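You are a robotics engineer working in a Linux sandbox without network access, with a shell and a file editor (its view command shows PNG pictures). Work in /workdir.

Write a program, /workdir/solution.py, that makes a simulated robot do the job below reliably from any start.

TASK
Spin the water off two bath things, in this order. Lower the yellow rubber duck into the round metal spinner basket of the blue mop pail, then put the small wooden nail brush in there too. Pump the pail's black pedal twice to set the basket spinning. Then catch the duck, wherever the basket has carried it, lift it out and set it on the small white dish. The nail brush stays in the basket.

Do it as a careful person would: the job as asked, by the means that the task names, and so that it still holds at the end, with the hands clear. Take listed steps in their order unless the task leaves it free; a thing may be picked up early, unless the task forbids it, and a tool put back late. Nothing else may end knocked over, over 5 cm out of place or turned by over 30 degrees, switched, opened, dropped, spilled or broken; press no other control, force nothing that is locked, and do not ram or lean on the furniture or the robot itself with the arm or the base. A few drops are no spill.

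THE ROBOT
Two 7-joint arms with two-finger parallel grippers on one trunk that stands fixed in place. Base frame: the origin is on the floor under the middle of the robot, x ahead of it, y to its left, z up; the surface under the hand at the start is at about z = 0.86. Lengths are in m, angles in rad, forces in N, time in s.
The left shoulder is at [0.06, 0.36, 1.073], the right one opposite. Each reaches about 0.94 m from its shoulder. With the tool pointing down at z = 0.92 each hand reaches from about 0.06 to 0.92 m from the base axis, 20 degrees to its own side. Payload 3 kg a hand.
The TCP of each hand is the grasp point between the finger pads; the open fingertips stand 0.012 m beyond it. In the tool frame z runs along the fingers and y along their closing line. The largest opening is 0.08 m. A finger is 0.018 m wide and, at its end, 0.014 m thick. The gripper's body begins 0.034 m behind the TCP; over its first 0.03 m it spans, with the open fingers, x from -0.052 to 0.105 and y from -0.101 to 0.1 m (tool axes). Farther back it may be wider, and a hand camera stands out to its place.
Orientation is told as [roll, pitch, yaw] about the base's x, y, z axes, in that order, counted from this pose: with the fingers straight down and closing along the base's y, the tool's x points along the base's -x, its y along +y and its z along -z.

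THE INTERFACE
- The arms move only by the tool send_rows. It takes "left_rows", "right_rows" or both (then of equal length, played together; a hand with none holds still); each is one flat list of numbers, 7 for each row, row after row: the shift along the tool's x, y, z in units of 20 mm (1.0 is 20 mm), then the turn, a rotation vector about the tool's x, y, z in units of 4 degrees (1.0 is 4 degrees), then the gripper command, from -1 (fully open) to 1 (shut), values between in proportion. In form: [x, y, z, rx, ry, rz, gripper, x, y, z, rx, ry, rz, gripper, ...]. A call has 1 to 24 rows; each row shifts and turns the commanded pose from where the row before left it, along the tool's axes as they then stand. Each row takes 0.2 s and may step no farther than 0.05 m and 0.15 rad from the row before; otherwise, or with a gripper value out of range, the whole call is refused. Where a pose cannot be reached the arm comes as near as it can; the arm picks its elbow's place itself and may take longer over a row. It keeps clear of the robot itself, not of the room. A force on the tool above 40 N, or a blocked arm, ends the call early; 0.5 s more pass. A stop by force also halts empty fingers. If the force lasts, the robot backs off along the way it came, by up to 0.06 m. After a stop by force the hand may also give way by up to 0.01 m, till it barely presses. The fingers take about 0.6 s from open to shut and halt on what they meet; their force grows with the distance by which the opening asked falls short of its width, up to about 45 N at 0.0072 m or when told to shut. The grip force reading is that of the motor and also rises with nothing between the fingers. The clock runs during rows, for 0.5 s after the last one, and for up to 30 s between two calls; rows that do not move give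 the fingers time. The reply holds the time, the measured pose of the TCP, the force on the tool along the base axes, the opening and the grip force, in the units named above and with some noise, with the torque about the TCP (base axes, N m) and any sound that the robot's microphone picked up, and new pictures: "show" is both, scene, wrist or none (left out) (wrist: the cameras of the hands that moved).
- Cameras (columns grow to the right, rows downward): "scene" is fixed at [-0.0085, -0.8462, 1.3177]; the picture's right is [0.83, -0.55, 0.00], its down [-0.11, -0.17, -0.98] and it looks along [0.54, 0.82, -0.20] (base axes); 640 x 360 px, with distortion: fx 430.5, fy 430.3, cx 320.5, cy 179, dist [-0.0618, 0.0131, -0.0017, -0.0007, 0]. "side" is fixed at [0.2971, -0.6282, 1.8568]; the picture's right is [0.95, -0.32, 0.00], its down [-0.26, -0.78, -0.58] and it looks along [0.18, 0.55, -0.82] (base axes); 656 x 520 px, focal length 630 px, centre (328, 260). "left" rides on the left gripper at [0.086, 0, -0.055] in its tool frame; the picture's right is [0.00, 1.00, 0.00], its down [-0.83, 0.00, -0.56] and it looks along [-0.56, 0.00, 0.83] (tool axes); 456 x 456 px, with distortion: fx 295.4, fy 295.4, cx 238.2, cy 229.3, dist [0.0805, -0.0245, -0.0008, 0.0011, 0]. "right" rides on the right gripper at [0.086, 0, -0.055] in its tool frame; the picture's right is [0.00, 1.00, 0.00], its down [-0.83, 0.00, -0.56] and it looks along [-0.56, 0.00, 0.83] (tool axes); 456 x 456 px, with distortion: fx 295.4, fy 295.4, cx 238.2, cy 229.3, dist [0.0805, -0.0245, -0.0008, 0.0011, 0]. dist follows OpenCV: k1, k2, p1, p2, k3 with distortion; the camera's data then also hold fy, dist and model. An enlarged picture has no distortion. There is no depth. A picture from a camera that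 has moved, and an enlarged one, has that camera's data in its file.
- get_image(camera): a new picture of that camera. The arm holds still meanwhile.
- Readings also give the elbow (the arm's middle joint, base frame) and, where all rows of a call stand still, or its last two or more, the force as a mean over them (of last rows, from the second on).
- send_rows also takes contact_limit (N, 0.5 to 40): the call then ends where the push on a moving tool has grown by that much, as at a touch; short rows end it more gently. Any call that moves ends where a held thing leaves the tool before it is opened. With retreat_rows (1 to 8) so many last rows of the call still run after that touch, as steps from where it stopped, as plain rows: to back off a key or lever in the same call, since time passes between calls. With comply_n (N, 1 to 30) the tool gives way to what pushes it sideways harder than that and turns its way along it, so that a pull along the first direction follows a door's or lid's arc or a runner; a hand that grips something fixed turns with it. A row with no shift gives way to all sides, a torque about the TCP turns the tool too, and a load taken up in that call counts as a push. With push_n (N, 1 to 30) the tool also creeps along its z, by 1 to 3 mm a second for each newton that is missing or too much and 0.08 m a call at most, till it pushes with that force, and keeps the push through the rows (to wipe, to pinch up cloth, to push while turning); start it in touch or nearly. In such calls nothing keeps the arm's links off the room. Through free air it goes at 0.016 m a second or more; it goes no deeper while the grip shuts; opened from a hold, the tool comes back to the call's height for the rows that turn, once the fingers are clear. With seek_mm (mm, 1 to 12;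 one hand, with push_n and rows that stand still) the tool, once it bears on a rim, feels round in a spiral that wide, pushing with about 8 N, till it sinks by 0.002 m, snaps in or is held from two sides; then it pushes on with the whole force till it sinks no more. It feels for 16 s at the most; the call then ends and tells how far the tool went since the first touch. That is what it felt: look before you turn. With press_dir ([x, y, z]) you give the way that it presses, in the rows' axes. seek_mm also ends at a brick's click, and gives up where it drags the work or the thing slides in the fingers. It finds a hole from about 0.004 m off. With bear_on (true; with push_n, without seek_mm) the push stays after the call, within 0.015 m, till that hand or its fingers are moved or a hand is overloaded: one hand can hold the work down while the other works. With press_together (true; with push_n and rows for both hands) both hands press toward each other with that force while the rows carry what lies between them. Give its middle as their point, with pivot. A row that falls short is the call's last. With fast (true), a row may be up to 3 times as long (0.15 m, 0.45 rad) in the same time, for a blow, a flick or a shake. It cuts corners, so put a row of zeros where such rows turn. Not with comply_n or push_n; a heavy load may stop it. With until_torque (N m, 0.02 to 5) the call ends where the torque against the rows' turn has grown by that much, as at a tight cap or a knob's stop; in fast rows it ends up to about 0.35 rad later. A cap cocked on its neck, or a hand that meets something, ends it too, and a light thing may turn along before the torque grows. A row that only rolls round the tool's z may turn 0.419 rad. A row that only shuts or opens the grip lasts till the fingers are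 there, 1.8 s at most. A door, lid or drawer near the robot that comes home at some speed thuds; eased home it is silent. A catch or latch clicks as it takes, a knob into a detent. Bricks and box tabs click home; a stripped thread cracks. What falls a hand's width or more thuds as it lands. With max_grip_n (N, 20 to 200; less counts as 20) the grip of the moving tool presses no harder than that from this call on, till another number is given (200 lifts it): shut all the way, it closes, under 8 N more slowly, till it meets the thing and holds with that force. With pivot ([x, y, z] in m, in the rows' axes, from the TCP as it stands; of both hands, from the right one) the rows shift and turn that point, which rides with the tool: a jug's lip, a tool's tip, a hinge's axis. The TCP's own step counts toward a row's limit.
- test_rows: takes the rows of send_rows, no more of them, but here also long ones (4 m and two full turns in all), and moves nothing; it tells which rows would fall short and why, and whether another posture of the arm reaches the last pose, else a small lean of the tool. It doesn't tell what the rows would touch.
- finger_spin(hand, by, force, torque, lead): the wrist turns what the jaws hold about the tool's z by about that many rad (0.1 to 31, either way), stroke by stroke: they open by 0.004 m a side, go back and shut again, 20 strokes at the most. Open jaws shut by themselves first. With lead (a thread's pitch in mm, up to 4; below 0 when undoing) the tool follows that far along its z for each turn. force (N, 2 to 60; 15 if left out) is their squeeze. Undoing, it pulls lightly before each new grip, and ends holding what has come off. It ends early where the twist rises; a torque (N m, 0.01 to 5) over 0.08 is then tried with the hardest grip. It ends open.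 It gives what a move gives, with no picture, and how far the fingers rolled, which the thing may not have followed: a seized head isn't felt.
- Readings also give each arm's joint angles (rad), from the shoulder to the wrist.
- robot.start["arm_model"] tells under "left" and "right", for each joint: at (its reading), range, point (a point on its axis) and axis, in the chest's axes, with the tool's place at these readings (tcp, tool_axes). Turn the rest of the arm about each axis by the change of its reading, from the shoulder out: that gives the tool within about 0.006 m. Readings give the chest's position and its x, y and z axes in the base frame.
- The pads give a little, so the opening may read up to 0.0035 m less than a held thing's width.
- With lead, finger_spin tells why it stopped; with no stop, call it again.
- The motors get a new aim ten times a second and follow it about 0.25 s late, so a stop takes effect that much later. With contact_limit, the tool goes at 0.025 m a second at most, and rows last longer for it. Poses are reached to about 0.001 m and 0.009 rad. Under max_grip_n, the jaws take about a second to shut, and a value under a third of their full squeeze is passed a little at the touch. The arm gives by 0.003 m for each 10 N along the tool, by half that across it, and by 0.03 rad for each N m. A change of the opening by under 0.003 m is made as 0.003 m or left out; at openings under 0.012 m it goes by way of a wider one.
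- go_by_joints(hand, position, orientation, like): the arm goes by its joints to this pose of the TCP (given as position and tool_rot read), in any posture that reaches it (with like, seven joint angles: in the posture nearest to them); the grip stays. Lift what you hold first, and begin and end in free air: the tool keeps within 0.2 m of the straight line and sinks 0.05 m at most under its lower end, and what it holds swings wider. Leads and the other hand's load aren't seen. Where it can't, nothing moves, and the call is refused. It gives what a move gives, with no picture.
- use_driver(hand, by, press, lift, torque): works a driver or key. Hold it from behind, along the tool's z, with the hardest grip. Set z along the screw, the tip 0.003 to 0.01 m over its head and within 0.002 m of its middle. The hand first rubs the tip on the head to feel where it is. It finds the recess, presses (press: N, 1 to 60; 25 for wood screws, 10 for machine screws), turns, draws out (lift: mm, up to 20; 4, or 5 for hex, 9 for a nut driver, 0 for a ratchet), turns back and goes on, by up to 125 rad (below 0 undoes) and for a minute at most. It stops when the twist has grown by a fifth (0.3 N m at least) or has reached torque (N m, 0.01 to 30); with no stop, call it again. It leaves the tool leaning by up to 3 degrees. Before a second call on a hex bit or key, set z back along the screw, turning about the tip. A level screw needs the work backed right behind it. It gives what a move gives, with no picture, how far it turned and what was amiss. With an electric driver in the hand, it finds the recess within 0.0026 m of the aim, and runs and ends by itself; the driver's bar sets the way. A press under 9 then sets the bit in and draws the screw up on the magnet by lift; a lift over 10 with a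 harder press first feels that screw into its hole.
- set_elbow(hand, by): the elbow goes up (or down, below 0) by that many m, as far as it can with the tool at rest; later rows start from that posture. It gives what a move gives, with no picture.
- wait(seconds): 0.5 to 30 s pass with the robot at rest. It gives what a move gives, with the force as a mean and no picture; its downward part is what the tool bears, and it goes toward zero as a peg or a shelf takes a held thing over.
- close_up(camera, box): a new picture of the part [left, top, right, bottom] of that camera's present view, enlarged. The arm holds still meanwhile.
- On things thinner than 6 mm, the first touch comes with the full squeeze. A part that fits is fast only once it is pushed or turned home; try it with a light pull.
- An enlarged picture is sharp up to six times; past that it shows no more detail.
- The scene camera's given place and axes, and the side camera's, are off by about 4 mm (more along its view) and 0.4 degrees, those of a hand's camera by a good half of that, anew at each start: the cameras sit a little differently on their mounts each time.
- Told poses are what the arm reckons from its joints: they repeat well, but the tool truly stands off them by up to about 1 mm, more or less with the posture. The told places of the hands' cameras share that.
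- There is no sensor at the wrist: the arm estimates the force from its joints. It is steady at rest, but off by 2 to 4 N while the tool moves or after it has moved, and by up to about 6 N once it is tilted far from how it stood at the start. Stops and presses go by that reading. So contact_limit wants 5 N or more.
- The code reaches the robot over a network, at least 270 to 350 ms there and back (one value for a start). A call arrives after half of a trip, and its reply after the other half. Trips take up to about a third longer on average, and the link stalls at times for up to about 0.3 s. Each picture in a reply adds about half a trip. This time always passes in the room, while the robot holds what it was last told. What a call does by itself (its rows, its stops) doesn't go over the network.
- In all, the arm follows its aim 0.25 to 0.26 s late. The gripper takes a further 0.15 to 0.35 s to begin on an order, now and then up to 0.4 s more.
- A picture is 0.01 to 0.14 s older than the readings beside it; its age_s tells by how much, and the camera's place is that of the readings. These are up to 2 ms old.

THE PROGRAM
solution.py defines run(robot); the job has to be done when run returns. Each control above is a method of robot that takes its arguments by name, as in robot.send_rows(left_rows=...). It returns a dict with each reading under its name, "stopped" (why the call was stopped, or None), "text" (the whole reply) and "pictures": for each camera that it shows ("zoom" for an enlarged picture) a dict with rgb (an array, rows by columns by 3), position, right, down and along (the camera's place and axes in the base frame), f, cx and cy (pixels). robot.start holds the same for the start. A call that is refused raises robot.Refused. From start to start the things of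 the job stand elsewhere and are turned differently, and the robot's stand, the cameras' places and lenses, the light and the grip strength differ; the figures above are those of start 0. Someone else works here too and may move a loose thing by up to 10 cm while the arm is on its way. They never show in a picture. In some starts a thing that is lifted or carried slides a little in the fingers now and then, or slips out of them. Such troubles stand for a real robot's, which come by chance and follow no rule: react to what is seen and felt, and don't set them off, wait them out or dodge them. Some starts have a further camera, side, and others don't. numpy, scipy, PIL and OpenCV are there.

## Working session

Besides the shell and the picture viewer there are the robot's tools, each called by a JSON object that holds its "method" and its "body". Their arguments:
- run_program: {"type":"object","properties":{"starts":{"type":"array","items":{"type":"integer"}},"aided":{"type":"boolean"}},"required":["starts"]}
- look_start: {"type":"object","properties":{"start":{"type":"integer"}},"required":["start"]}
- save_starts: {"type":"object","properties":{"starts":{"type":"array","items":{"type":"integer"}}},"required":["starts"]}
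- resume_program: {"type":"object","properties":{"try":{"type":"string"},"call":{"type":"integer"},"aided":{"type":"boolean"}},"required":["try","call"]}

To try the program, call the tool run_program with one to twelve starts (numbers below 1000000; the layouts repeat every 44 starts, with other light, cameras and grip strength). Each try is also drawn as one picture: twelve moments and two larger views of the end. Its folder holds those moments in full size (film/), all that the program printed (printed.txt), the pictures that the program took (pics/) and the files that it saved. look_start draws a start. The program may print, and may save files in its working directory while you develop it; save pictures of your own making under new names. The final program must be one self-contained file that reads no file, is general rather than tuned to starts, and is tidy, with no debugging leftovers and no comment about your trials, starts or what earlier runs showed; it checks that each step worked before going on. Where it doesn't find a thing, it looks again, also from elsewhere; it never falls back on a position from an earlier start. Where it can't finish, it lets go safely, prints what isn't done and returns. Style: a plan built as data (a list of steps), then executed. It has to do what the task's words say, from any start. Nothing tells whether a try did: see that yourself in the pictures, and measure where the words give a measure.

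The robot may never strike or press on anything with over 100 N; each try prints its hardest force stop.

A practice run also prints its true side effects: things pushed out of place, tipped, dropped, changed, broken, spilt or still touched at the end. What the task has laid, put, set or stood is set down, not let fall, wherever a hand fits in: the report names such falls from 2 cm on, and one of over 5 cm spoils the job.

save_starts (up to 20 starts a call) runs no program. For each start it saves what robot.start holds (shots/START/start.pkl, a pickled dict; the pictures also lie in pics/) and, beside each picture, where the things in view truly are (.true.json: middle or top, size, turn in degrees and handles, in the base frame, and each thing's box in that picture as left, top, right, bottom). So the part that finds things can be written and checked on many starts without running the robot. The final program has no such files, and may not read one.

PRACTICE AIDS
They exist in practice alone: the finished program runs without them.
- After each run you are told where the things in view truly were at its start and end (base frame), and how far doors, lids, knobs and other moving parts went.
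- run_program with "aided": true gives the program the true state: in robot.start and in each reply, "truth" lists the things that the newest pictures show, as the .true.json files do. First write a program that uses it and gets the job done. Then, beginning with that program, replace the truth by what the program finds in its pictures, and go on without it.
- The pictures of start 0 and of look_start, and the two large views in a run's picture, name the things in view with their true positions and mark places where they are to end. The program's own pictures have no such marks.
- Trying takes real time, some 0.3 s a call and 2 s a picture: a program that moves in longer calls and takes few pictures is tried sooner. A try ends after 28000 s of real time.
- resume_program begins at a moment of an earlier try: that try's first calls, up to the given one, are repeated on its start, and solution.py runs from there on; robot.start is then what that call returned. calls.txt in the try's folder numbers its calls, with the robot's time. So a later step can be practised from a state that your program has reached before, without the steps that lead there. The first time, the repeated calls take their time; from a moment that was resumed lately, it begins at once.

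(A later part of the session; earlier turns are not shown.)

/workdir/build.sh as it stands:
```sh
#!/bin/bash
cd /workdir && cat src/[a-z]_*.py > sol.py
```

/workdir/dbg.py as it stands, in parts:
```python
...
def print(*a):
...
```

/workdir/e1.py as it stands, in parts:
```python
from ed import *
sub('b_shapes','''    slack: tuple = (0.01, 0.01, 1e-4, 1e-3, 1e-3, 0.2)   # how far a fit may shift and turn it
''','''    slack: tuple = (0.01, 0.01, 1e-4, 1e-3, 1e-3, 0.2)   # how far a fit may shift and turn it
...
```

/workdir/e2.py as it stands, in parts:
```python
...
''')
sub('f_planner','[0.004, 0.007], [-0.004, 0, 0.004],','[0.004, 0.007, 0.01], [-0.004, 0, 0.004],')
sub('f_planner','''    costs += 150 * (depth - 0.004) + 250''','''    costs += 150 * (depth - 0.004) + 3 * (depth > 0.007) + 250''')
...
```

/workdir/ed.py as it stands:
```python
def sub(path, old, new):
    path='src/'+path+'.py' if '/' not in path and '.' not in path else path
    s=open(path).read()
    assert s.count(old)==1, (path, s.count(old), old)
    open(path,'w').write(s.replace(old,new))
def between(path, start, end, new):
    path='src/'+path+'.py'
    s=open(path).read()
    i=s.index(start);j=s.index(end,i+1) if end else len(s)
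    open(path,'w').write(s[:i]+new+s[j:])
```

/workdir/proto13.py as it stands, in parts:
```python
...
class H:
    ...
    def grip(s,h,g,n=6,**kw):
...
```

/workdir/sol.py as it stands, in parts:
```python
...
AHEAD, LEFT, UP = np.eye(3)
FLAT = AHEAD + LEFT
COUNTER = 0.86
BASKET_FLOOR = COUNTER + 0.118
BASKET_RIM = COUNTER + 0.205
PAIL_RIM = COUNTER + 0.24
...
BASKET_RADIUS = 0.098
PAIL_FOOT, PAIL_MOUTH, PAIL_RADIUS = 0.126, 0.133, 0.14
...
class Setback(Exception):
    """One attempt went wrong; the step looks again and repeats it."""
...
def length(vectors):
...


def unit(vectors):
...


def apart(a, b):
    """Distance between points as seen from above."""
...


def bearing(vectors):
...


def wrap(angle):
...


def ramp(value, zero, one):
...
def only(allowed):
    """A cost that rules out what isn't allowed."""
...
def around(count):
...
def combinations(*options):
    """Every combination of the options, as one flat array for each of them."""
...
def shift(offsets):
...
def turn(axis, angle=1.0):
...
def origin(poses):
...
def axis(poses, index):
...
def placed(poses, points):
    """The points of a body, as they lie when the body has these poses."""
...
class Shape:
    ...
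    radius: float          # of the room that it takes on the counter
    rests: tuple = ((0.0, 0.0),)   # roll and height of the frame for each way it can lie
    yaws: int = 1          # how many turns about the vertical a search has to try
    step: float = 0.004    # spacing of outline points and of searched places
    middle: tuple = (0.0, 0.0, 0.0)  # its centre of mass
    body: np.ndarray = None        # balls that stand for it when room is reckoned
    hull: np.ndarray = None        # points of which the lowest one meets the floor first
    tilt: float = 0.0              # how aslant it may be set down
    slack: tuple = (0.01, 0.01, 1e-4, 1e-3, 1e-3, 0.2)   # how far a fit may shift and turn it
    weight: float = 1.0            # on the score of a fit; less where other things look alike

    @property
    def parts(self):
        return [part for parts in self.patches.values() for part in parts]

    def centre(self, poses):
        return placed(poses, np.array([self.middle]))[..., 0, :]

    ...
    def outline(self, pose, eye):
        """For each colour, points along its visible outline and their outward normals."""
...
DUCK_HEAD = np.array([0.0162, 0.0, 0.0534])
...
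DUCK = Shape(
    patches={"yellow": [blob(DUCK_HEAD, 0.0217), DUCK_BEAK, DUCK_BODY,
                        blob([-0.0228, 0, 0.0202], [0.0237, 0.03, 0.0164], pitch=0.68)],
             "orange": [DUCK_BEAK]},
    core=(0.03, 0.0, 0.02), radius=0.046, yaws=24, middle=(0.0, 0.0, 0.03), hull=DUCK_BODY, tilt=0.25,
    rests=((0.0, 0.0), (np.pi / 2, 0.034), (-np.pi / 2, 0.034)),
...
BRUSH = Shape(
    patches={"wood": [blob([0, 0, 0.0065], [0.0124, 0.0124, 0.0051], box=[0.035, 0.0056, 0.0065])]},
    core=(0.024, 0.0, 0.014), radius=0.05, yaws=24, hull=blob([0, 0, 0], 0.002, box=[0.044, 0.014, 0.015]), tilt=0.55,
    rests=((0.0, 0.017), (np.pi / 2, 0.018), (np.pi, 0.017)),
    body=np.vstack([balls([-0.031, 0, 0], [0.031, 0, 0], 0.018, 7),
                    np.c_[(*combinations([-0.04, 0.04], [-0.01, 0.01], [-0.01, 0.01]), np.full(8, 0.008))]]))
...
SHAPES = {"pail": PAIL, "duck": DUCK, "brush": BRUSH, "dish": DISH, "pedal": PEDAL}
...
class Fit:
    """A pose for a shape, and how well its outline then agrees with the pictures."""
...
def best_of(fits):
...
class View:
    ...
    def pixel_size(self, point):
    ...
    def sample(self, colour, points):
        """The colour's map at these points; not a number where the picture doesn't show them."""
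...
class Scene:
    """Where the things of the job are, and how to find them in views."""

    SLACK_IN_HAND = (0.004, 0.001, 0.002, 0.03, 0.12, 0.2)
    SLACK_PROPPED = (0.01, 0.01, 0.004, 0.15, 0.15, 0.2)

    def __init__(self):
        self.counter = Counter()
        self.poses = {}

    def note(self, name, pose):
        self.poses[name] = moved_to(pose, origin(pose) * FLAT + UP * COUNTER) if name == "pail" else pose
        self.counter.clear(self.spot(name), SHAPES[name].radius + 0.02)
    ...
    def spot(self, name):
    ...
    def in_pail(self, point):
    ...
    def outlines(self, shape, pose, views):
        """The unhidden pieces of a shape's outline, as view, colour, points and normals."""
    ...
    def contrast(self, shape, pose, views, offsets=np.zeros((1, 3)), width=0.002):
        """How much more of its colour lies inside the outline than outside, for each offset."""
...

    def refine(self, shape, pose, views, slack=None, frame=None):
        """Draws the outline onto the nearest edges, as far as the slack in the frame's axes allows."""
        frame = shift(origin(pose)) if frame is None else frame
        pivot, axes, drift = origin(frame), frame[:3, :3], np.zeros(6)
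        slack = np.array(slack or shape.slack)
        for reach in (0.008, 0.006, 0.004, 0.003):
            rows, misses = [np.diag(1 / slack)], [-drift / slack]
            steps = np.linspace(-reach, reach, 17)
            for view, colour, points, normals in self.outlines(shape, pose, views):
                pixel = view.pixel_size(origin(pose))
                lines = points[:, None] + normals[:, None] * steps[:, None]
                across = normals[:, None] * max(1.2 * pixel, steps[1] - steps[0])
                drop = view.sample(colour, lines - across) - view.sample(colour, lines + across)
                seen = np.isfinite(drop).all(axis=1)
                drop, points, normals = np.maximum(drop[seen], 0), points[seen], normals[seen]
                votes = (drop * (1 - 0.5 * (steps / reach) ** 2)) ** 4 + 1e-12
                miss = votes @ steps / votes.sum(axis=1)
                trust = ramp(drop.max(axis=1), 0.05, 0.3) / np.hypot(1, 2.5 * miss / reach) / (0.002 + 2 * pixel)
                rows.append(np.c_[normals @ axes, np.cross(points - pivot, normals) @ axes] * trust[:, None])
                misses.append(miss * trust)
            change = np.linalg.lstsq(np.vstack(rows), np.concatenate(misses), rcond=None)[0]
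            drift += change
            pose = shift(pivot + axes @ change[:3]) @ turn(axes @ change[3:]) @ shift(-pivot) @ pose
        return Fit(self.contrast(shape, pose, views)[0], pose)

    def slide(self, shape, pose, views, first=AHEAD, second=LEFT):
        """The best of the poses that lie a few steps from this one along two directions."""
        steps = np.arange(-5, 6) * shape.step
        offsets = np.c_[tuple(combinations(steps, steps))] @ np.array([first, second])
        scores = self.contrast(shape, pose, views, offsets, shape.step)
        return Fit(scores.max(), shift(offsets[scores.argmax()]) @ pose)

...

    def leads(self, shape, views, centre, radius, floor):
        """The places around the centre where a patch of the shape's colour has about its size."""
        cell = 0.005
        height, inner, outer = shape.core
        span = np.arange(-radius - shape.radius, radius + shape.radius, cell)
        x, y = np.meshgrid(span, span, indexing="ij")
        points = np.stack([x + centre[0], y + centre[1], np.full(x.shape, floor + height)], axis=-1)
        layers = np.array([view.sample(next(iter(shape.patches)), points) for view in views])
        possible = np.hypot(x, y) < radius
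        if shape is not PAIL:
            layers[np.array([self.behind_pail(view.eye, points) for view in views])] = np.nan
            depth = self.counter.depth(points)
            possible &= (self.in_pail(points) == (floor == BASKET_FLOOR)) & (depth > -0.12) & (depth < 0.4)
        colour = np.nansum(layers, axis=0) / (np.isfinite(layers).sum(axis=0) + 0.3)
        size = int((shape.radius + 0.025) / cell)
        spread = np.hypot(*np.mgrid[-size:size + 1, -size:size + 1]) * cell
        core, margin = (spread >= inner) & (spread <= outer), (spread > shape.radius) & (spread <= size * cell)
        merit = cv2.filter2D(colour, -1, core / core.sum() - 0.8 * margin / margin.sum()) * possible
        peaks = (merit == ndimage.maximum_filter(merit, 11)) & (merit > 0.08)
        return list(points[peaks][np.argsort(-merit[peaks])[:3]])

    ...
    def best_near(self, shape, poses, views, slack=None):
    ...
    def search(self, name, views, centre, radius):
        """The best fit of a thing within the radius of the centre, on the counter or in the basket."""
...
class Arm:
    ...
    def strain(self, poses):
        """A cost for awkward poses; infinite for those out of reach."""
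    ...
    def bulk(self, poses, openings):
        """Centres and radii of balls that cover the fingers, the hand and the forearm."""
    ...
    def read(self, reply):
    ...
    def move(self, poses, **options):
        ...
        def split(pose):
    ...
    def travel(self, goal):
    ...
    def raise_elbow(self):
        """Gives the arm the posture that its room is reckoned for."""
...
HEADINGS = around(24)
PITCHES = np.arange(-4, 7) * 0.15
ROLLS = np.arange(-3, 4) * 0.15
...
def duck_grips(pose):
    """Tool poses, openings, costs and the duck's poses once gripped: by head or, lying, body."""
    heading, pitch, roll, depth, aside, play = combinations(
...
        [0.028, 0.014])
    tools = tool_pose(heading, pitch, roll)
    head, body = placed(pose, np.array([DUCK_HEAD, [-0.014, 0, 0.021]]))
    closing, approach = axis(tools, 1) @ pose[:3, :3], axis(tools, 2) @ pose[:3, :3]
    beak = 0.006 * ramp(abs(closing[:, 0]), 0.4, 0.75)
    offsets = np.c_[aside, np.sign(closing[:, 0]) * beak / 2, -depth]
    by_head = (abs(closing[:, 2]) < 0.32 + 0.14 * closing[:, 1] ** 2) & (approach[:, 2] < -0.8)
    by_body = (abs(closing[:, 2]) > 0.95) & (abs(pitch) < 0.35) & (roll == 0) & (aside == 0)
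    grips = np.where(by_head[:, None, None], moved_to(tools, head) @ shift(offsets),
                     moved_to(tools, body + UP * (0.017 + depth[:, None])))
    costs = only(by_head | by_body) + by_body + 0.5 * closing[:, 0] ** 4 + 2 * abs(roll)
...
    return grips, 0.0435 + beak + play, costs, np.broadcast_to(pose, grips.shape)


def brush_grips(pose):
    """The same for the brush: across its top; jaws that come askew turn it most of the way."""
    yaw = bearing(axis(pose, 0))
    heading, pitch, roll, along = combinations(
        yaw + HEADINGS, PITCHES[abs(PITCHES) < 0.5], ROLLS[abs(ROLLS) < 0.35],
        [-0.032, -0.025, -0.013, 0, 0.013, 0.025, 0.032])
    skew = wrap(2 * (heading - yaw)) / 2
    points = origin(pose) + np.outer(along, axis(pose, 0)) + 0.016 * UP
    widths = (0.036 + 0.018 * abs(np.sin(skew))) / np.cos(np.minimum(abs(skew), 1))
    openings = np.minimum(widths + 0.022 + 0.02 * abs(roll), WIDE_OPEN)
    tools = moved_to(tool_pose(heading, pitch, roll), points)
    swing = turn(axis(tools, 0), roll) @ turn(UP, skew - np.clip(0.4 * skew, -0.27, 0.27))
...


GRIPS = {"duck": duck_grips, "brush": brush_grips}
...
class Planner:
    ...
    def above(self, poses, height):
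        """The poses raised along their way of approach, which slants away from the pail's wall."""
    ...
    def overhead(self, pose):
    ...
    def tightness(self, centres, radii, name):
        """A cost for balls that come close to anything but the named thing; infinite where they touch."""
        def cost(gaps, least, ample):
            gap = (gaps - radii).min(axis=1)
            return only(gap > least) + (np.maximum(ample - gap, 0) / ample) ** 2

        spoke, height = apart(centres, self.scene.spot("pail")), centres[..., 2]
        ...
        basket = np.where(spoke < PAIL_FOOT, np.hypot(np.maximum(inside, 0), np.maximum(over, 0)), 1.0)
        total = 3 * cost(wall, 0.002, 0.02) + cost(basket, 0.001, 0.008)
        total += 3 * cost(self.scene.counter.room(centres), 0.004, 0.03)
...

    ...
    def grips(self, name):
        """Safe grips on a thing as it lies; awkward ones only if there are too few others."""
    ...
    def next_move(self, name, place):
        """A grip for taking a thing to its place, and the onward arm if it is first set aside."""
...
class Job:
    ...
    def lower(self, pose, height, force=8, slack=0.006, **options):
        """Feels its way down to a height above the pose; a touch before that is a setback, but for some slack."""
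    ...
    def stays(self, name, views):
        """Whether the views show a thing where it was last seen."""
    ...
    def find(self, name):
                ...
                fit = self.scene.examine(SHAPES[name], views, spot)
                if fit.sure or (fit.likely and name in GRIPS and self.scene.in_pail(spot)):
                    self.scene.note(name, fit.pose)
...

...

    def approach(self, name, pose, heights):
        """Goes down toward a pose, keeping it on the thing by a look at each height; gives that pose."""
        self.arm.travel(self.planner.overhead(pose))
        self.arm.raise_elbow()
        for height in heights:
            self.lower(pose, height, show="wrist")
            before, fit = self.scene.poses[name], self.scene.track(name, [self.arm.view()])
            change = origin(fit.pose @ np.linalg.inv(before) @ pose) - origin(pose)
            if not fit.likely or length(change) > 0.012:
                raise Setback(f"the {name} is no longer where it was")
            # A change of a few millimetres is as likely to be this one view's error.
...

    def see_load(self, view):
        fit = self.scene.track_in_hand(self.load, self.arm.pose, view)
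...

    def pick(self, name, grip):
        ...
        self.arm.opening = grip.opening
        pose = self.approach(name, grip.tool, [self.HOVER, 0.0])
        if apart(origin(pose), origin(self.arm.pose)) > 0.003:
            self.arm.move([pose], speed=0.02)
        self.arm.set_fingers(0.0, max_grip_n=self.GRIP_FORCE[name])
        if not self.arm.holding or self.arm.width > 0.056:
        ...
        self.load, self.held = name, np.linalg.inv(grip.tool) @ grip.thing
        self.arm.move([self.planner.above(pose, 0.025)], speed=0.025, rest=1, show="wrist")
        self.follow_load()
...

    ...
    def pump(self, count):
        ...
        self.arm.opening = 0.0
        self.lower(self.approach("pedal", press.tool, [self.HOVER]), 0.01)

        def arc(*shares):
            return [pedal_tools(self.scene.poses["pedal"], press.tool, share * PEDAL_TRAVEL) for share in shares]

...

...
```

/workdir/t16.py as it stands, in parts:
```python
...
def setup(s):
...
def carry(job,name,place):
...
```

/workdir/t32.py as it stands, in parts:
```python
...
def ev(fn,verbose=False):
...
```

```bash
cd /workdir; cat > t33.py <<'EOF'
import t32,copy
from t32 import *
def refine(self, shape, pose, views, slack, frame, swell):
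    pivot, axes, drift = origin(frame), frame[:3, :3], np.zeros(7)
    slack = np.array([*slack,swell])
    for reach in (0.008, 0.006, 0.004, 0.003):
        rows, misses = [np.diag(1 / slack)], [-drift / slack]
        steps = np.linspace(-reach, reach, 17)
        for view, colour, points, normals in self.outlines(shape, pose, views):
            pixel = view.pixel_size(origin(pose))
            lines = points[:, None] + normals[:, None] * steps[:, None]
            across = normals[:, None] * max(1.2 * pixel, steps[1] - steps[0])
            drop = view.sample(colour, lines - across) - view.sample(colour, lines + across)
            seen = np.isfinite(drop).all(axis=1)
            drop, points, normals = np.maximum(drop[seen], 0), points[seen], normals[seen]
            votes = (drop * (1 - 0.5 * (steps / reach) ** 2)) ** 4 + 1e-12
            miss = votes @ steps / votes.sum(axis=1)
            trust = ramp(drop.max(axis=1), 0.05, 0.3) / np.hypot(1, 2.5 * miss / reach) / (0.002 + 2 * pixel)
            rows.append(np.c_[normals @ axes, np.cross(points - pivot, normals) @ axes,np.ones(len(miss))] * trust[:, None])
            misses.append(miss * trust)
        change = np.linalg.lstsq(np.vstack(rows), np.concatenate(misses), rcond=None)[0]
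        change[6]=0;drift += change
        pose = shift(pivot + axes @ change[:3]) @ turn(axes @ change[3:6]) @ shift(-pivot) @ pose
    return Fit(self.contrast(shape, pose, views)[0], pose)
def make(slack,swell,pen):
    def fn(self,name,tool,view):
        shape, held = SHAPES[name], np.linalg.inv(tool) @ self.poses[name]
        trials = []
        for swing,sink in zip(*combinations(np.arange(-2, 3) * 0.22,[0,0.005,0.01])):
            pose = tool @ turn(LEFT, swing) @ shift(UP*sink) @ held
            fit = refine(self,shape, pose, [view], slack, tool,swell)
            trials.append(Fit(fit.score * (pen if swing or sink else 1), fit.pose))
        return best_of(trials)
    return fn
base=[x for x in D if not(x['run']=='027_start35' and x['views'][0]['view'].name=='126r')]
def pert(m):
    out=[]
    for x in base:
        y=dict(x);y['held']=m@x['held'];y['views']=x['views'][:1];out.append(y)
    return out
if __name__=='__main__':
  for label,fn in [('none',none),('now',Scene.track_in_hand)]+[(a,make(*a)) for a in eval(sys.argv[1])]:
    print(label);t32.D=base;ev(fn)
    for l,m in(('sink',shift(-0.008*UP)),('swing',turn(LEFT,0.3))):
        if label!='none':print(l);t32.D=pert(m);ev(fn)
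EOF
python3 t33.py "[((0.002,0.001,0.001,0.03,0.06,0.15),0.003,0.75)]" > a.out & python3 t33.py "[((0.001,0.001,0.0005,0.03,0.04,0.15),0.003,0.7),((0.001,0.001,0.0005,0.03,0.04,0.15),1e-5,0.7)]" | tail -18 > b.out; wait; cat a.out b.out
```

```text
none
  duck 65 mean [-0.2  0.4  0.1 -1.1 -0.1] rms [2.4 1.  1.1 4.5 3.8] max [ 8.3  2.5  5.  22.  18.9]
  brush 23 mean [-0.2 -0.  -0.2 -0.2 -3.5] rms [1.6 3.1 1.1 2.  7.5] max [ 4.4  8.   3.3  6.4 17.2]
now
  duck 65 mean [-1.3  0.4  2.1  0.6  0.3] rms [3.1 1.1 4.5 3.3 4.5] max [ 7.2  2.9  8.  16.6 23. ]
  brush 23 mean [-0.6 -0.1  0.4  1.1 -1.7] rms [2.7 2.  3.1 1.6 5. ] max [ 8.5  6.2  7.5  4.1 17.3]
sink
  duck 44 mean [ 2.8  0.5 -5.3  2.5 -0.2] rms [4.4 1.2 7.  6.1 4.5] max [ 8.4  3.4 20.9 28.7 22.9]
  brush 12 mean [ 3.4 -0.1 -4.1  3.7 -1.8] rms [5.5 1.8 5.5 5.2 4.6] max [11.7  5.5 11.8 10.4 14.6]
swing
  duck 44 mean [-2.4  0.5  3.8  8.1 -0. ] rms [3.7 1.1 5.3 9.4 4.4] max [ 8.2  3.   8.7 15.8 21.7]
  brush 12 mean [ 3.6 -0.2  2.3 10.4 -1.7] rms [ 5.8  1.9  4.9 11.6  5.3] max [13.1  6.1 11.7 18.2 18.1]
((0.002, 0.001, 0.001, 0.03, 0.06, 0.15), 0.003, 0.75)
  duck 65 mean [ 0.1  0.5  0.3 -0.4 -0.1] rms [2.  1.  1.3 3.9 4. ] max [ 5.1  2.9  4.8 21.5 19.8]
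  brush 23 mean [ 1.5 -0.3  1.   4.3 -2.3] rms [4.8 2.2 2.2 9.  5.1] max [14.   5.6  5.3 26.7 15. ]
sink
  duck 44 mean [-0.6  0.6 -1.6  2.5 -0.2] rms [2.4 1.3 6.1 8.3 4.8] max [ 6.2  3.4 16.1 25.2 23. ]
  brush 12 mean [ 1.3 -0.2 -2.1  6.8 -1.4] rms [ 5.8  1.5  6.8 11.9  3.9] max [13.5  5.1 17.7 25.3 13. ]
swing
  duck 44 mean [-1.4  0.3  2.8  4.4  0.2] rms [3.1 1.1 4.1 6.4 4.7] max [ 9.2  3.1  8.4 17.1 22.2]
  brush 12 mean [-0.3 -0.3  2.3  4.1 -2.1] rms [3.5 1.9 3.1 5.3 5.5] max [ 9.1  6.4  5.7 14.2 18.8]
((0.001, 0.001, 0.0005, 0.03, 0.04, 0.15), 0.003, 0.7)
  duck 65 mean [ 0.2  0.5  0.2 -1.  -0.1] rms [2.2 1.  1.  4.2 4. ] max [ 7.6  2.8  4.8 22.  19.6]
  brush 23 mean [-0.1 -0.2  0.3  0.  -1.8] rms [1.2 1.9 1.7 1.5 4.6] max [ 2.6  5.8  4.9  4.8 16.5]
sink
  duck 44 mean [-0.5  0.7 -2.4  2.8 -0.8] rms [2.3 1.4 6.8 9.1 5.2] max [ 6.4  3.6 16.1 25.5 23.3]
  brush 12 mean [ 0.2 -0.3 -2.9  4.6 -1.7] rms [3.7 1.8 7.3 8.7 5.1] max [ 9.   5.9 17.8 25.2 17.1]
swing
  duck 44 mean [-0.9  0.4  3.3  4.6  0.3] rms [3.3 1.4 4.6 6.5 5. ] max [ 9.   4.   8.6 17.4 21.2]
  brush 12 mean [ 1.  -0.3  2.1  6.1 -2. ] rms [3.6 2.  3.6 7.7 5.9] max [ 8.4  6.7  8.4 16.4 20.2]
((0.001, 0.001, 0.0005, 0.03, 0.04, 0.15), 1e-05, 0.7)
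  duck 65 mean [-0.1  0.5  0.2 -1.  -0. ] rms [2.1 1.  1.  4.1 4. ] max [ 7.7  2.9  4.4 21.5 19.5]
  brush 23 mean [ 1.5 -0.2  1.   4.4 -2.1] rms [5.  2.2 2.2 9.3 5. ] max [14.5  5.6  5.5 27.5 14.6]
sink
  duck 44 mean [-0.5  0.7 -1.7  2.2 -0.9] rms [2.1 1.4 6.  7.7 5.4] max [ 6.6  3.5 16.1 25.5 24.1]
  brush 12 mean [ 1.  -0.3 -3.   6.6 -1.4] rms [ 5.5  1.6  7.2 11.9  3.8] max [12.9  5.1 17.8 25.4 12.8]
swing
  duck 44 mean [-0.8  0.4  3.3  4.6  0.7] rms [3.3 1.3 4.7 7.  5.3] max [ 8.1  3.9  8.6 17.4 20.8]
  brush 12 mean [ 0.6 -0.3  1.4  4.8 -2. ] rms [2.7 2.  2.7 6.  5.9] max [ 6.6  6.6  6.  16.4 20.1]
```

```bash
cd /workdir; python3 - <<'EOF'
import re,glob,numpy as np
R={}
for f in glob.glob('runs/02[67]*/log.txt'):
    L=open(f).read().split('\n');note={}
    for a,b in zip(L,L[1:]):
        m=re.search(r'NOTE (duck|brush).*ERR ([-.\d]+) ([-.\d]+)',b)
        if m:note[m[1]]=np.hypot(float(m[2]),float(m[3]))
        h=re.search(r'lower to (0.070|0.000)',a);m=re.search(r'track ([.\d]+) (duck|brush) \([-.\d]+ [-.\d]+ ([.\d]+)\).*ERR ([-.\d]+) ([-.\d]+)',b)
        if h and m:
            k=(m[2],float(m[3])>0.95);R.setdefault(k+(h[1],),[]).append((np.hypot(float(m[4]),float(m[5])),float(m[1])))
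            if h[1]=='0.070':R.setdefault(k+('note',),[]).append((note[m[2]],1))
for k in sorted(R):
    a=np.array(R[k]);a=a[a[:,0]<15];print(k,len(a),'err med %.1f p90 %.1f max %.1f'%(np.median(a[:,0]),np.percentile(a[:,0],90),a[:,0].max()),'score min %.2f med %.2f'%(a[:,1].min(),np.median(a[:,1])))
EOF
```

```text
('brush', False, '0.000') 17 err med 1.5 p90 3.2 max 4.9 score min 0.18 med 0.36
('brush', False, '0.070') 17 err med 1.1 p90 2.0 max 2.2 score min 0.36 med 0.55
('brush', False, 'note') 17 err med 1.1 p90 1.7 max 2.4 score min 1.00 med 1.00
('duck', False, '0.000') 14 err med 1.2 p90 1.6 max 1.8 score min 0.42 med 0.49
('duck', False, '0.070') 14 err med 1.2 p90 1.6 max 1.7 score min 0.44 med 0.53
('duck', False, 'note') 17 err med 1.1 p90 2.3 max 3.0 score min 1.00 med 1.00
('duck', True, '0.000') 35 err med 2.1 p90 3.5 max 8.0 score min 0.11 med 0.24
('duck', True, '0.070') 35 err med 1.4 p90 3.5 max 5.2 score min 0.22 med 0.39
('duck', True, 'note') 35 err med 1.4 p90 2.0 max 2.5 score min 1.00 med 1.00
```

```bash
cd /workdir; cat > e3.py <<'EOF'
from ed import *
# outline fits may take up a swelling of the outline
sub('b_shapes','''    slack: tuple = (0.01, 0.01, 1e-4, 1e-3, 1e-3, 0.2)   # how far a fit may shift and turn it
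''','''    slack: tuple = (0.01, 0.01, 1e-4, 1e-3, 1e-3, 0.2)   # how far a fit may shift and turn it
''')
sub('d_scene','''    SLACK_IN_HAND = (0.004, 0.001, 0.002, 0.03, 0.12, 0.2)
''','''    SLACK_IN_HAND = (0.0015, 0.001, 0.0005, 0.03, 0.04, 0.15)
''')
between('d_scene','    def refine(self','    def slide(self','''    def refine(self, shape, pose, views, slack=None, frame=None):
        """Draws the outline onto the nearest edges, as far as the slack in the frame's axes allows."""
        frame = shift(origin(pose)) if frame is None else frame
        pivot, axes, drift = origin(frame), frame[:3, :3], np.zeros(6)
        # A seventh unknown takes up how much light and blur swell or shrink the outline.
        firmness = 1 / np.r_[slack or shape.slack, 0.002]
        for reach in (0.008, 0.006, 0.004, 0.003):
            rows, misses = [np.diag(firmness)], [-firmness * np.r_[drift, 0]]
            steps = np.linspace(-reach, reach, 17)
            for view, colour, points, normals in self.outlines(shape, pose, views):
                pixel = view.pixel_size(origin(pose))
                lines = points[:, None] + normals[:, None] * steps[:, None]
                across = normals[:, None] * max(1.2 * pixel, steps[1] - steps[0])
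                drop = view.sample(colour, lines - across) - view.sample(colour, lines + across)
                seen = np.isfinite(drop).all(axis=1)
                drop, points, normals = np.maximum(drop[seen], 0), points[seen], normals[seen]
                votes = (drop * (1 - 0.5 * (steps / reach) ** 2)) ** 4 + 1e-12
                miss = votes @ steps / votes.sum(axis=1)
                trust = ramp(drop.max(axis=1), 0.05, 0.3) / np.hypot(1, 2.5 * miss / reach) / (0.002 + 2 * pixel)
                levers = np.c_[normals @ axes, np.cross(points - pivot, normals) @ axes, np.ones(len(miss))]
                rows.append(levers * trust[:, None])
                misses.append(miss * trust)
            change = np.linalg.lstsq(np.vstack(rows), np.concatenate(misses), rcond=None)[0][:6]
            drift += change
            pose = shift(pivot + axes @ change[:3]) @ turn(axes @ change[3:]) @ shift(-pivot) @ pose
        return Fit(self.contrast(shape, pose, views)[0], pose)

''')
between('d_scene','    def slide(self','    def leads(self','''    def slide(self, shape, pose, views):
        """The best of the poses that lie a few steps beside this one."""
        steps = np.arange(-5, 6) * shape.step
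        offsets = np.c_[tuple(combinations(steps, steps, [0.0]))]
        scores = self.contrast(shape, pose, views, offsets, shape.step)
        return Fit(scores.max(), shift(offsets[scores.argmax()]) @ pose)

    def track(self, name, views):
        """Fits a resting thing close to where it was last seen."""
        return self.best_near(SHAPES[name], [self.poses[name]], views)

    def track_in_hand(self, name, tool, view):
        """Fits a held thing; that it has sunk or swung in the fingers has to fit clearly better."""
        shape, held = SHAPES[name], np.linalg.inv(tool) @ self.poses[name]
        trials = []
        for swing, sink in zip(*combinations(np.arange(-2, 3) * 0.22, [0, 0.005, 0.01])):
            pose = tool @ turn(LEFT, swing) @ shift(sink * UP) @ held
            fit = self.refine(shape, pose, [view], self.SLACK_IN_HAND, tool)
            trials.append(Fit(fit.score * (0.65 if swing else 0.75 if sink else 1), fit.pose))
        return best_of(trials)

''')
between('g_job','    def approach(self','    def see_load','''    def approach(self, name, pose, heights):
        """Goes down toward a pose; at each height a look has to show the thing in its place."""
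        self.arm.travel(self.planner.overhead(pose))
        self.arm.raise_elbow()
        for height in heights:
            self.lower(pose, height, show="wrist")
            if not self.stays(name, [self.arm.view()]):
                raise Setback(f"the {name} is no longer where it was")

''')
sub('g_job','''        pose = self.approach(name, grip.tool, [self.HOVER, 0.0])
        if apart(origin(pose), origin(self.arm.pose)) > 0.003:
            self.arm.move([pose], speed=0.02)
''','''        if self.scene.in_pail(self.scene.spot(name)):
            # Down there the hand's own shadow leaves too little to see.
            self.approach(name, grip.tool, [self.HOVER])
            self.lower(grip.tool, 0.0)
        else:
            self.approach(name, grip.tool, [self.HOVER, 0.0])
''')
sub('g_job','[self.planner.above(pose, 0.025)]','[self.planner.above(grip.tool, 0.025)]')
sub('g_job','''        self.lower(self.approach("pedal", press.tool, [self.HOVER]), 0.01)
''','''        self.approach("pedal", press.tool, [self.HOVER])
        self.lower(press.tool, 0.01)
''')
sub('g_job','''                if fit.sure or (fit.likely and name in GRIPS and self.scene.in_pail(spot)):''','''                # Reflections in the basket blur the outlines of what lies there.
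                if fit.sure or (fit.score > 0.18 and name in GRIPS and self.scene.in_pail(spot)):''')
sub('f_planner','''    points = origin(pose) + np.outer(along, axis(pose, 0)) + 0.016 * UP
''','''    height = 0.006 if pose[2, 2] < -0.5 else 0.016
    points = origin(pose) + np.outer(along, axis(pose, 0)) + height * UP
''')
sub('f_planner','"""The same for the brush: across its top; jaws','"""The same for the brush: across its wood; jaws')
EOF
python3 e3.py; ./build.sh; grep -h "track.*pedal" runs/02[67]*/log.txt | cut -c1-120; python3 - <<'EOF'
import t33,t32
from t32 import *
t32.D=t33.base;ev(Scene.track_in_hand)
t32.D=t33.pert(shift(-0.008*UP));ev(Scene.track_in_hand)
t32.D=t33.pert(turn(LEFT,0.3));ev(Scene.track_in_hand)
EOF
python3 t30.py 026_start35 026_start9 027_start35 | cut -c1-150
```

```text
 237.1 #62  track 0.55 pedal (0.578 -0.052 0.860) yaw -90 up 1.00 ERR yaw 0.3
 331.5 #88  track 0.39 pedal (0.621 0.407 0.860) yaw -45 up 1.00 ERR yaw 0.9
 368.0 #97  track 0.51 pedal (0.480 -0.152 0.860) yaw -90 up 1.00 ERR yaw -0.3
 194.7 #52  track 0.56 pedal (0.411 -0.625 0.860) yaw -136 up 1.00 ERR yaw -0.6
 352.0 #97  track 0.36 pedal (0.729 -0.102 0.860) yaw -90 up 1.00 ERR yaw 0.2
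 307.2 #80  track 0.46 pedal (0.730 -0.151 0.860) yaw -90 up 1.00 ERR yaw -0.0
  duck 65 mean [ 0.2  0.5  0.2 -1.  -0.1] rms [2.2 1.  1.  4.2 4. ] max [ 7.6  2.8  4.8 22.  19.6]
  brush 23 mean [ 1.6 -0.3  1.2  3.6 -2. ] rms [4.8 2.1 2.4 8.9 4.8] max [14.   5.5  5.4 27.4 13.8]
  duck 44 mean [-0.5  0.6 -0.7  1.  -0.4] rms [2.2 1.3 5.2 6.3 4.6] max [ 6.5  3.6 16.1 24.7 23.2]
  brush 12 mean [-0.  -0.2 -2.3  3.7 -1.6] rms [3.2 1.8 6.6 8.  5.1] max [ 9.1  5.9 17.8 25.2 17.3]
  duck 44 mean [-0.6  0.3  3.6  5.6  0.1] rms [3.8 1.3 4.9 8.  5. ] max [ 9.   4.   8.6 17.5 21.9]
  brush 12 mean [ 1.6 -0.2  2.3  7.2 -1.8] rms [4.5 1.8 4.  8.9 5.1] max [10.5  5.8  8.4 16.4 17.5]
runs/026_start35
  2 4Traceback (most recent call last):
  File "/workdir/t30.py", line 19, in <module>
    t=time.time();g=sc.match_propped(SHAPES[n],vs,SHAPES[n].centre(f.pose))
                    ^^^^^^^^^^^^^^^^
AttributeError: 'Scene' object has no attribute 'match_propped'
```

```bash
cd /workdir; python3 - <<'EOF'
import t33,t32
from t32 import *
t32.D=[x for x in t33.base if x['name']=='brush']
def fn(self,name,tool,view):
    shape, held = SHAPES[name], np.linalg.inv(tool) @ self.poses[name]
    T=[]
    for swing, sink in zip(*combinations(np.arange(-2, 3) * 0.22, [0, 0.005, 0.01])):
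        T.append(self.refine(shape, tool @ turn(LEFT, swing) @ shift(sink * UP) @ held, [view], self.SLACK_IN_HAND, tool).score)
    T=np.array(T).reshape(5,3);print(view.name,'stay %.2f sink %.2f swing %.2f'%(T[2,0],T[2,1:].max(),np.delete(T,2,0).max()),origin(held).round(3))
    return self.track_in_hand(name,tool,view)
try:ev(fn,6)
except Exception as e:pass
EOF
```

```text
52l stay 0.06 sink 0.11 swing 0.21 [-0.016 -0.005  0.026]
026_start13 52l brush [12.5 -5.3  3.7] tilt 22 yaw -13 score 0.14 rep 6.6
55l stay 0.30 sink 0.24 swing 0.32 [-0.006 -0.005  0.03 ]
026_start13 55l brush [12.2 -5.5  3.4] tilt 23 yaw -14 score 0.30 rep 8.3
61l stay 0.43 sink 0.20 swing 0.47 [-0.006 -0.005  0.03 ]
026_start13 61l brush [14.  -5.5  5.4] tilt 27 yaw -12 score 0.43 rep 2.5
98l stay 0.68 sink 0.60 swing 0.61 [ 0.018 -0.     0.023]
100l stay 0.68 sink 0.61 swing 0.63 [ 0.019 -0.     0.023]
93l stay 0.51 sink 0.43 swing 0.40 [ 0.02  -0.001  0.023]
109l stay 0.36 sink 0.19 swing 0.35 [-0.016 -0.001  0.026]
111l stay 0.21 sink 0.18 swing 0.37 [-0.015 -0.001  0.026]
026_start35 111l brush [4.2 1.2 4.9] tilt 8 yaw -0 score 0.24 rep 2.6
52r stay 0.53 sink 0.48 swing 0.41 [0.018 0.001 0.023]
55r stay 0.52 sink 0.45 swing 0.40 [0.019 0.001 0.023]
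85l stay 0.52 sink 0.41 swing 0.38 [ 0.025 -0.001  0.016]
86l stay 0.48 sink 0.38 swing 0.38 [ 0.025 -0.     0.016]
109r stay 0.46 sink 0.30 swing 0.29 [-0.017  0.001  0.025]
112r stay 0.54 sink 0.26 swing 0.41 [-0.016  0.001  0.025]
66l stay 0.51 sink 0.43 swing 0.46 [0.025 0.001 0.015]
68l stay 0.51 sink 0.39 swing 0.43 [0.026 0.001 0.015]
89r stay 0.50 sink 0.36 swing 0.25 [-0.02  -0.001  0.022]
91r stay 0.56 sink 0.39 swing 0.36 [-0.019 -0.001  0.023]
78r stay 0.20 sink 0.11 swing 0.20 [-0.02   0.     0.023]
66r stay 0.59 sink 0.52 swing 0.48 [ 0.021 -0.001  0.023]
69r stay 0.46 sink 0.33 swing 0.32 [ 0.021 -0.001  0.023]
102l stay 0.16 sink 0.35 swing 0.30 [0.023 0.006 0.02 ]
104l stay 0.42 sink 0.25 swing 0.39 [0.022 0.001 0.025]/workdir/t32.py:17: RuntimeWarning: Mean of empty slice.
  a=np.array(E[n]);print(' ',n,len(a),'mean',a.mean(0).round(1),'rms',np.sqrt((a**2).mean(0)).round(1),'max',abs(a).max(0).round(1))
numpy/_core/_methods.py:144: RuntimeWarning: invalid value encountered in scalar divide
  ret = ret.dtype.type(ret / rcount)
```

```bash
cd /workdir; cat > t34.py <<'EOF'
from t16 import *
rng=np.random.default_rng(1)
def poses(sc,n):
    c=sc.spot('pail')*FLAT+UP*BASKET_FLOOR;out=[]
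    while len(out)<n:
        tilt=rng.choice([0,0.5]);b=rng.uniform(0,7);m=shift(np.array([-0.005,0,0.02]))
        p=turn(UP,rng.uniform(0,7))@m@turn(np.array([np.cos(b),np.sin(b),0]),tilt)@np.linalg.inv(m)
        p=shift(-UP*placed(p,DUCK.hull)[:,2].min())@p
        d=unit(rng.normal(size=3)*FLAT)
        for r in np.arange(0.09,0,-0.001):
            q=shift(c+d*r)@p;P=np.vstack([placed(q,x) for x in DUCK.parts])
            if (apart(P,c)<0.096).all():break
        out.append((q,tilt))
    return out
if __name__=='__main__':
  for s in [int(x) for x in sys.argv[1:]]:
    job,t=setup(s);sc=job.scene;c=sc.spot('pail');bad=[];t0=time.time()
    P=poses(sc,40)
    for q,tilt in P:
        sc.poses['duck']=q;sc.poses['brush']=shift(c*FLAT+UP*BASKET_FLOOR)@turn(UP,bearing(origin(q)-c)+2.2)@shift(np.array([0.06,0,0.017]))@turn(UP,np.pi/2)
        h=placed(q,DUCK_HEAD[None])[0]
        try:g,o=job.planner.next_move('duck','dish')
        except Setback:bad.append('r%.0f/z%.0f/b%.0f'%(apart(h,c)*1e3,(h[2]-BASKET_FLOOR)*1e3,np.degrees(bearing(h-c))))
    print(s,c[:2].round(2),len(bad),'of',len(P),' '.join(bad),'%.0fs'%(time.time()-t0),flush=True)
EOF
python3 t34.py 35 0 13 40 > a.out & python3 t34.py 23 3 9 8 > b.out; wait; cat a.out b.out
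```

```text
35 [ 0.48 -0.15] 6 of 40 r73/z52/b160 r73/z51/b-145 r72/z46/b15 r72/z49/b-120 r73/z52/b64 r74/z51/b140 36s
0 [ 0.53 -0.2 ] 3 of 40 r69/z51/b-66 r71/z46/b128 r74/z57/b44 35s
13 [ 0.58 -0.05] 10 of 40 r74/z48/b-134 r73/z58/b25 r71/z50/b132 r71/z59/b144 r69/z60/b78 r73/z46/b171 r72/z59/b129 r68/z53/b-114 r73/z47/b54 r70/z61/b61 33s
40 [ 0.41 -0.62] 6 of 40 r73/z46/b-178 r73/z49/b143 r74/z54/b-55 r69/z51/b168 r72/z46/b110 r74/z48/b-25 19s
23 [ 0.78 -0.05] 15 of 40 r65/z60/b53 r73/z52/b160 r71/z53/b81 r73/z51/b-145 r69/z53/b-99 r67/z53/b-77 r68/z53/b-125 r72/z46/b15 r72/z49/b-120 r62/z46/b-177 r70/z53/b-90 r56/z53/b-135 r73/z52/b64 r70/z53/b-72 r74/z51/b140 27s
3 [ 0.73 -0.15] 3 of 40 r69/z51/b-66 r71/z46/b128 r74/z57/b44 42s
9 [ 0.73 -0.15] 10 of 40 r74/z48/b-134 r73/z58/b25 r71/z50/b132 r71/z59/b144 r69/z60/b78 r73/z46/b171 r72/z59/b129 r68/z53/b-114 r73/z47/b54 r70/z61/b61 37s
8 [ 0.73 -0.1 ] 6 of 40 r73/z46/b-178 r73/z49/b143 r74/z54/b-55 r69/z51/b168 r72/z46/b110 r74/z48/b-25 36s
```

```bash
cd /workdir; cat > t35.py <<'EOF'
from t34 import *
job,t=setup(35);sc=job.scene;c=sc.spot('pail');pl=job.planner
for q,tilt in poses(sc,80):
    h=placed(q,DUCK_HEAD[None])[0]
    if apart(h,c)<0.068:continue
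    sc.poses['duck']=q;sc.poses['brush']=shift(c*FLAT+UP*BASKET_FLOOR)@turn(UP,bearing(origin(q)-c)+2.2)@shift(np.array([0.06,0,0.017]))@turn(UP,np.pi/2)
    if list(pl.grips('duck')):continue
    tools,op,costs,_=duck_grips(q);arm=job.arms[1];k=np.isfinite(costs+arm.strain(tools));tools,op=tools[k],op[k]
    C,R=arm.bulk(tools,op);spoke,height=apart(C,c),C[...,2]
    share=ramp(height,COUNTER,PAIL_RIM-0.0035)
    wall=np.hypot(spoke-np.interp(share,[0,1],[PAIL_FOOT,PAIL_RADIUS])+0.0035,np.maximum(height-PAIL_RIM+0.0035,0))-0.0035-R
    basket=np.where(spoke<PAIL_FOOT,np.hypot(np.maximum(BASKET_RADIUS-spoke,0),np.maximum(height-BASKET_RIM,0)),1.0)-R
    g=np.minimum(wall.min(1),basket.min(1));i=g.argmax()
    out=unit((h-c)*FLAT)
    print('r%.0f z%.0f'%(apart(h,c)*1e3,(h[2]-BASKET_FLOOR)*1e3),'face %.0f'%np.degrees(wrap(bearing(axis(q,0))-bearing(out))),'tilt',tilt,'best gap %.1f wall %.1f (ball %d) basket %.1f (ball %d)'%(g[i]*1e3,wall[i].min()*1e3,wall[i].argmin(),basket[i].min()*1e3,basket[i].argmin()),'lean out %.2f'%(axis(tools[i],2)@out),'cam out %.1f'%(axis(tools[i],0)@out),'op %.3f'%op[i],'z %.3f'%origin(tools[i])[2])
EOF
python3 t35.py
```

```text
r73 z52 face -81 tilt 0.5 best gap -5.0 wall -3.8 (ball 18) basket -5.0 (ball 3) lean out 0.02 cam out -1.0 op 0.064 z 1.041
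r73 z51 face 45 tilt 0.5 best gap -0.2 wall 3.2 (ball 46) basket -0.2 (ball 13) lean out 0.15 cam out -1.0 op 0.063 z 1.038
r72 z46 face -41 tilt 0.5 best gap -2.8 wall 0.3 (ball 40) basket -2.8 (ball 5) lean out 0.15 cam out -1.0 op 0.061 z 1.033
r72 z49 face -26 tilt 0.5 best gap -4.4 wall -4.4 (ball 60) basket -3.5 (ball 16) lean out 0.15 cam out 1.0 op 0.059 z 1.037
r73 z52 face -49 tilt 0.5 best gap -0.1 wall 3.5 (ball 46) basket -0.1 (ball 13) lean out 0.15 cam out -1.0 op 0.063 z 1.039
r74 z51 face 80 tilt 0.5 best gap -5.0 wall -4.9 (ball 40) basket -5.0 (ball 3) lean out 0.00 cam out -1.0 op 0.077 z 1.039
r69 z51 face -14 tilt 0.5 best gap -5.2 wall 4.5 (ball 61) basket -5.2 (ball 53) lean out 0.39 cam out 0.8 op 0.071 z 1.037
r71 z46 face 27 tilt 0.5 best gap 0.3 wall 2.7 (ball 46) basket 0.3 (ball 29) lean out 0.15 cam out -1.0 op 0.058 z 1.033
r74 z57 face -82 tilt 0.5 best gap -2.9 wall 2.4 (ball 28) basket -2.9 (ball 13) lean out 0.15 cam out -1.0 op 0.064 z 1.044
```

```bash
cd /workdir; cat > e4.py <<'EOF'
from ed import *
sub('f_planner','''        def cost(gaps, least, ample):
            gap = (gaps - radii).min(axis=1)
            return only(gap > least) + (np.maximum(ample - gap, 0) / ample) ** 2
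''','''        def cost(gaps, least, ample, leeway=0.0):
            """The leeway is a last resort; the hand then has to feel whether it fits."""
            gap = (gaps - radii).min(axis=1)
            return only(gap > least - leeway) + 10 * (gap < least) + (np.maximum(ample - gap, 0) / ample) ** 2
''')
sub('f_planner','3 * cost(wall, 0.002, 0.02) + cost(basket, 0.001, 0.008)','3 * cost(wall, 0.002, 0.02, 0.003) + cost(basket, 0.001, 0.008, 0.004)')
sub('f_planner','''    heading, pitch, roll, depth, aside, play = combinations(
        bearing(axis(pose, 0)) + HEADINGS, PITCHES, ROLLS, [0.004, 0.007, 0.01], [-0.004, 0, 0.004],
        [0.028, 0.014])
''','''    heading, pitch, roll, depth, aside, play = combinations(
        bearing(axis(pose, 0)) + HEADINGS, PITCHES, ROLLS, [0.004, 0.007, 0.01],
        [-0.007, -0.004, 0, 0.004, 0.007], [0.028, 0.014])
''')
sub('f_planner','''    costs += 150 * (depth - 0.004) + 3 * (depth > 0.007) + 250 * abs(aside) + 60 * (0.028 - play)
''','''    costs += np.interp(depth, [0.004, 0.007, 0.01], [0, 0.5, 4]) + 60 * (0.028 - play)
    costs += np.interp(abs(aside), [0, 0.004, 0.007], [0, 1, 6])
''')
EOF
python3 e4.py; ./build.sh; python3 t34.py 35 13 > a.out & python3 t34.py 23 9 > b.out; wait; cat a.out b.out
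```

```text
35 [ 0.48 -0.15] 2 of 40 r73/z52/b160 r74/z51/b140 69s
13 [ 0.58 -0.05] 0 of 40  60s
23 [ 0.78 -0.05] 9 of 40 r65/z60/b53 r73/z52/b160 r69/z53/b-99 r68/z53/b-125 r72/z46/b15 r72/z49/b-120 r62/z46/b-177 r73/z52/b64 r74/z51/b140 46s
9 [ 0.73 -0.15] 1 of 40 r69/z51/b-66 63s
```

```bash
cd /workdir; cat > t36.py <<'EOF'
from t16 import *
for s in [int(x) for x in sys.argv[1:]]:
    job,t=setup(s);sc=job.scene;c=shift(sc.spot('pail')*FLAT+UP*BASKET_FLOOR)
    out=f'{s:2d} {sc.spot("pail")[:2].round(2)}';t0=time.time()
    for r,face in((0.056,0),(0.058,30)):
        out+=' |'
        for b in around(12):
            sc.poses['duck']=c@turn(UP,b)@shift(AHEAD*r)@turn(UP,np.pi+np.radians(face))
            sc.poses['brush']=c@turn(UP,b+2.0)@shift(np.array([0.06,0,0.017]))@turn(UP,np.pi/2)
            try:g,o=job.planner.next_move('duck','dish');out+=('r' if o else '')+(str(min(int(g.cost),9)) if g.cost<10 else 'D')
            except Setback:out+='X'
    print(out,'%.0fs'%(time.time()-t0),flush=True)
EOF
python3 t36.py 23 3 5 6 8 11 15 > a.out & python3 t36.py 19 30 31 32 34 39 42 43 > b.out; wait; cat a.out b.out
```

```text
23 [ 0.78 -0.05] |223441142223 |4334r24244434 29s
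 3 [ 0.73 -0.15] |r0r0r0r0323r033r0r0 |r0r0r0r0r022r0r1r1r0r0 32s
 5 [ 0.73 -0.1 ] |212231122121 |2234r01123322 21s
 6 [ 0.73 -0.2 ] |000000011111 |000000001101 8s
 8 [ 0.73 -0.1 ] |212231122121 |223r0r01123322 23s
11 [ 0.73 -0.1 ] |212231122121 |223r0r01123322 21s
15 [ 0.73 -0.1 ] |212231122121 |2234r01123322 21s
19 [ 0.63 -0.2 ] |000000011000 |000001101100 14s
30 [ 0.68 -0.15] |112210122111 |212r0r01123122 18s
31 [ 0.73 -0.1 ] |212231122121 |2234r01123322 23s
32 [ 0.68 -0.15] |112r010122111 |212r0r01123122 18s
34 [ 0.68 -0.15] |112210122111 |212r0r01123122 19s
39 [ 0.68 -0.15] |112r010122111 |212r0r01123122 19s
42 [ 0.73 -0.15] |r0r0r0r032r0r033r0r0 |r0r0r0r0r022r0r1r1r0r0 30s
43 [ 0.73 -0.1 ] |212231122121 |2234r01123322 21s
```

```bash
cd /workdir; (python3 t16.py $(seq 0 2 43) > a.out & python3 t16.py $(seq 1 2 43) > b.out; wait); cat a.out b.out | grep -c "FAIL\|LOOP"; cat a.out b.out | grep "FAIL\|LOOP" | cut -c1-200; cat a.out b.out | grep brush | sort -n | sed 's/{[^}]*}//g' | awk '{s=$0; n=gsub(/aside/,"",s); match($0,/> [lr] c *[0-9.]+[^>]*$/); printf "%s:%d%s%s ", $1, n, substr($0,RSTART+3,6), $NF}' | sed 's/fall0/ f/g'; echo; cat a.out b.out | grep -o "c *[0-9]*\.[0-9] " | tr -d 'c ' | sort -n | tail -8 | xargs
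```

```text
0
0:0 c 2.8 f.016 1:0 c 2.8 f.016 2:0 c 2.9 f.016 3:0 c 4.5 f.018 4:0 c 3.8 f.019 5:0 c 4.2 f.018 6:0 c 2.8 f.019 7:0 c 3.1 f.019 8:1 c 2.9 f.016 9:1 c 2.7 f.016 10:0 c 2.2 f.019 11:0 c 2.6 f.019 12:0 c 3.0 f.019 13:0 c 2.7 f.016 14:0 c 3.0 f.018 15:0 c 5.2 f.019 16:0 c 2.9 f.016 17:0 c 3.0 f.016 18:0 c 2.3 f.016 19:0 c 3.7 f.018 20:0 c 4.1 f.019 21:0 c 2.5 f.019 22:0 c 3.2 f.018 23:1 c 9.1 f.032 24:0 c 2.5 f.016 25:0 c 3.2 f.018 26:0 c 2.8 f.016 27:0 c 2.8 f.016 28:0 c 3.0 f.016 29:0 c 2.3 f.016 30:0 c 2.7 f.016 31:0 c 2.8 f.016 32:0 c 3.7 f.019 33:0 c 2.6 f.019 34:0 c 3.9 f.018 35:0 c 2.7 f.018 36:0 c 2.4 f.018 37:0 c 2.6 f.016 38:0 c 3.7 f.016 39:0 c 4.8 f.019 40:0 c 3.3 f.018 41:0 c 2.4 f.018 42:1 c 5.0 f.018 43:0 c 2.8 f.016 
4.2 4.3 4.3 4.5 4.8 5.0 5.2 9.1
```

```bash
cd /workdir; cat > t37.py <<'EOF'
from t16 import *
import t16
def gaps(job,st):
    sc,pl=job.scene,job.planner;D=placed(sc.poses['duck'],DUCK.body[:,:3]);o=[];c=sc.spot('pail')
    T=pl.above(st.tool,np.arange(0,0.1,0.005));B=placed(T@st.held,BRUSH.body[:,:3])
    g=(length(B[:,:,None]-D)-BRUSH.body[:,3][:,None]-DUCK.body[:,3]).min()
    C,R=st.arm.bulk(T,np.full(len(T),0.054));h=(length(C[:,:,None]-D)-R[:,None]-DUCK.body[:,3]).min()
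    w=(np.hypot(np.maximum(BASKET_RADIUS-apart(B,c),0),np.maximum(B[...,2]-BASKET_RIM,0))-BRUSH.body[:,3]).min()
    return '%.0f/%.0f/%.0f'%(g*1e3,h*1e3,w*1e3)
for s in [int(x) for x in sys.argv[1:]]:
    job,t=setup(s);carry(job,'duck','pail');last=[]
    f=job.planner.setting
    def g(*a,**k):
        r=f(*a,**k);last.append(r);return r
    job.planner.setting=g;carry(job,'brush','pail')
    print(f'{s}:{gaps(job,last[-1])}',end=' ',flush=True)
EOF
(python3 t37.py $(seq 0 2 43) > a.out & python3 t37.py $(seq 1 2 43) > b.out; wait); cat a.out b.out
```

```text
0:2/29/4 2:1/8/30 4:5/13/23 6:5/31/2 8:0/29/4 10:6/10/35 12:2/14/19 14:4/12/19 16:1/26/4 18:2/29/4 20:3/10/23 22:3/13/19 24:3/16/30 26:2/29/4 28:0/29/3 30:1/29/4 32:3/14/23 34:-0/25/2 36:6/24/19 38:-3/26/4 40:3/10/30 42:-2/6/23 1:1/29/4 3:1/11/23 5:-1/26/2 7:4/11/19 9:1/29/4 11:5/10/35 13:1/29/4 15:2/13/30 17:1/20/2 19:5/14/35 21:9/14/19 23:-7/11/5 25:1/31/4 27:1/29/4 29:4/15/30 31:0/29/4 33:6/22/19 35:3/16/19 37:2/15/3 39:1/16/30 41:5/32/2 43:0/29/4 
```

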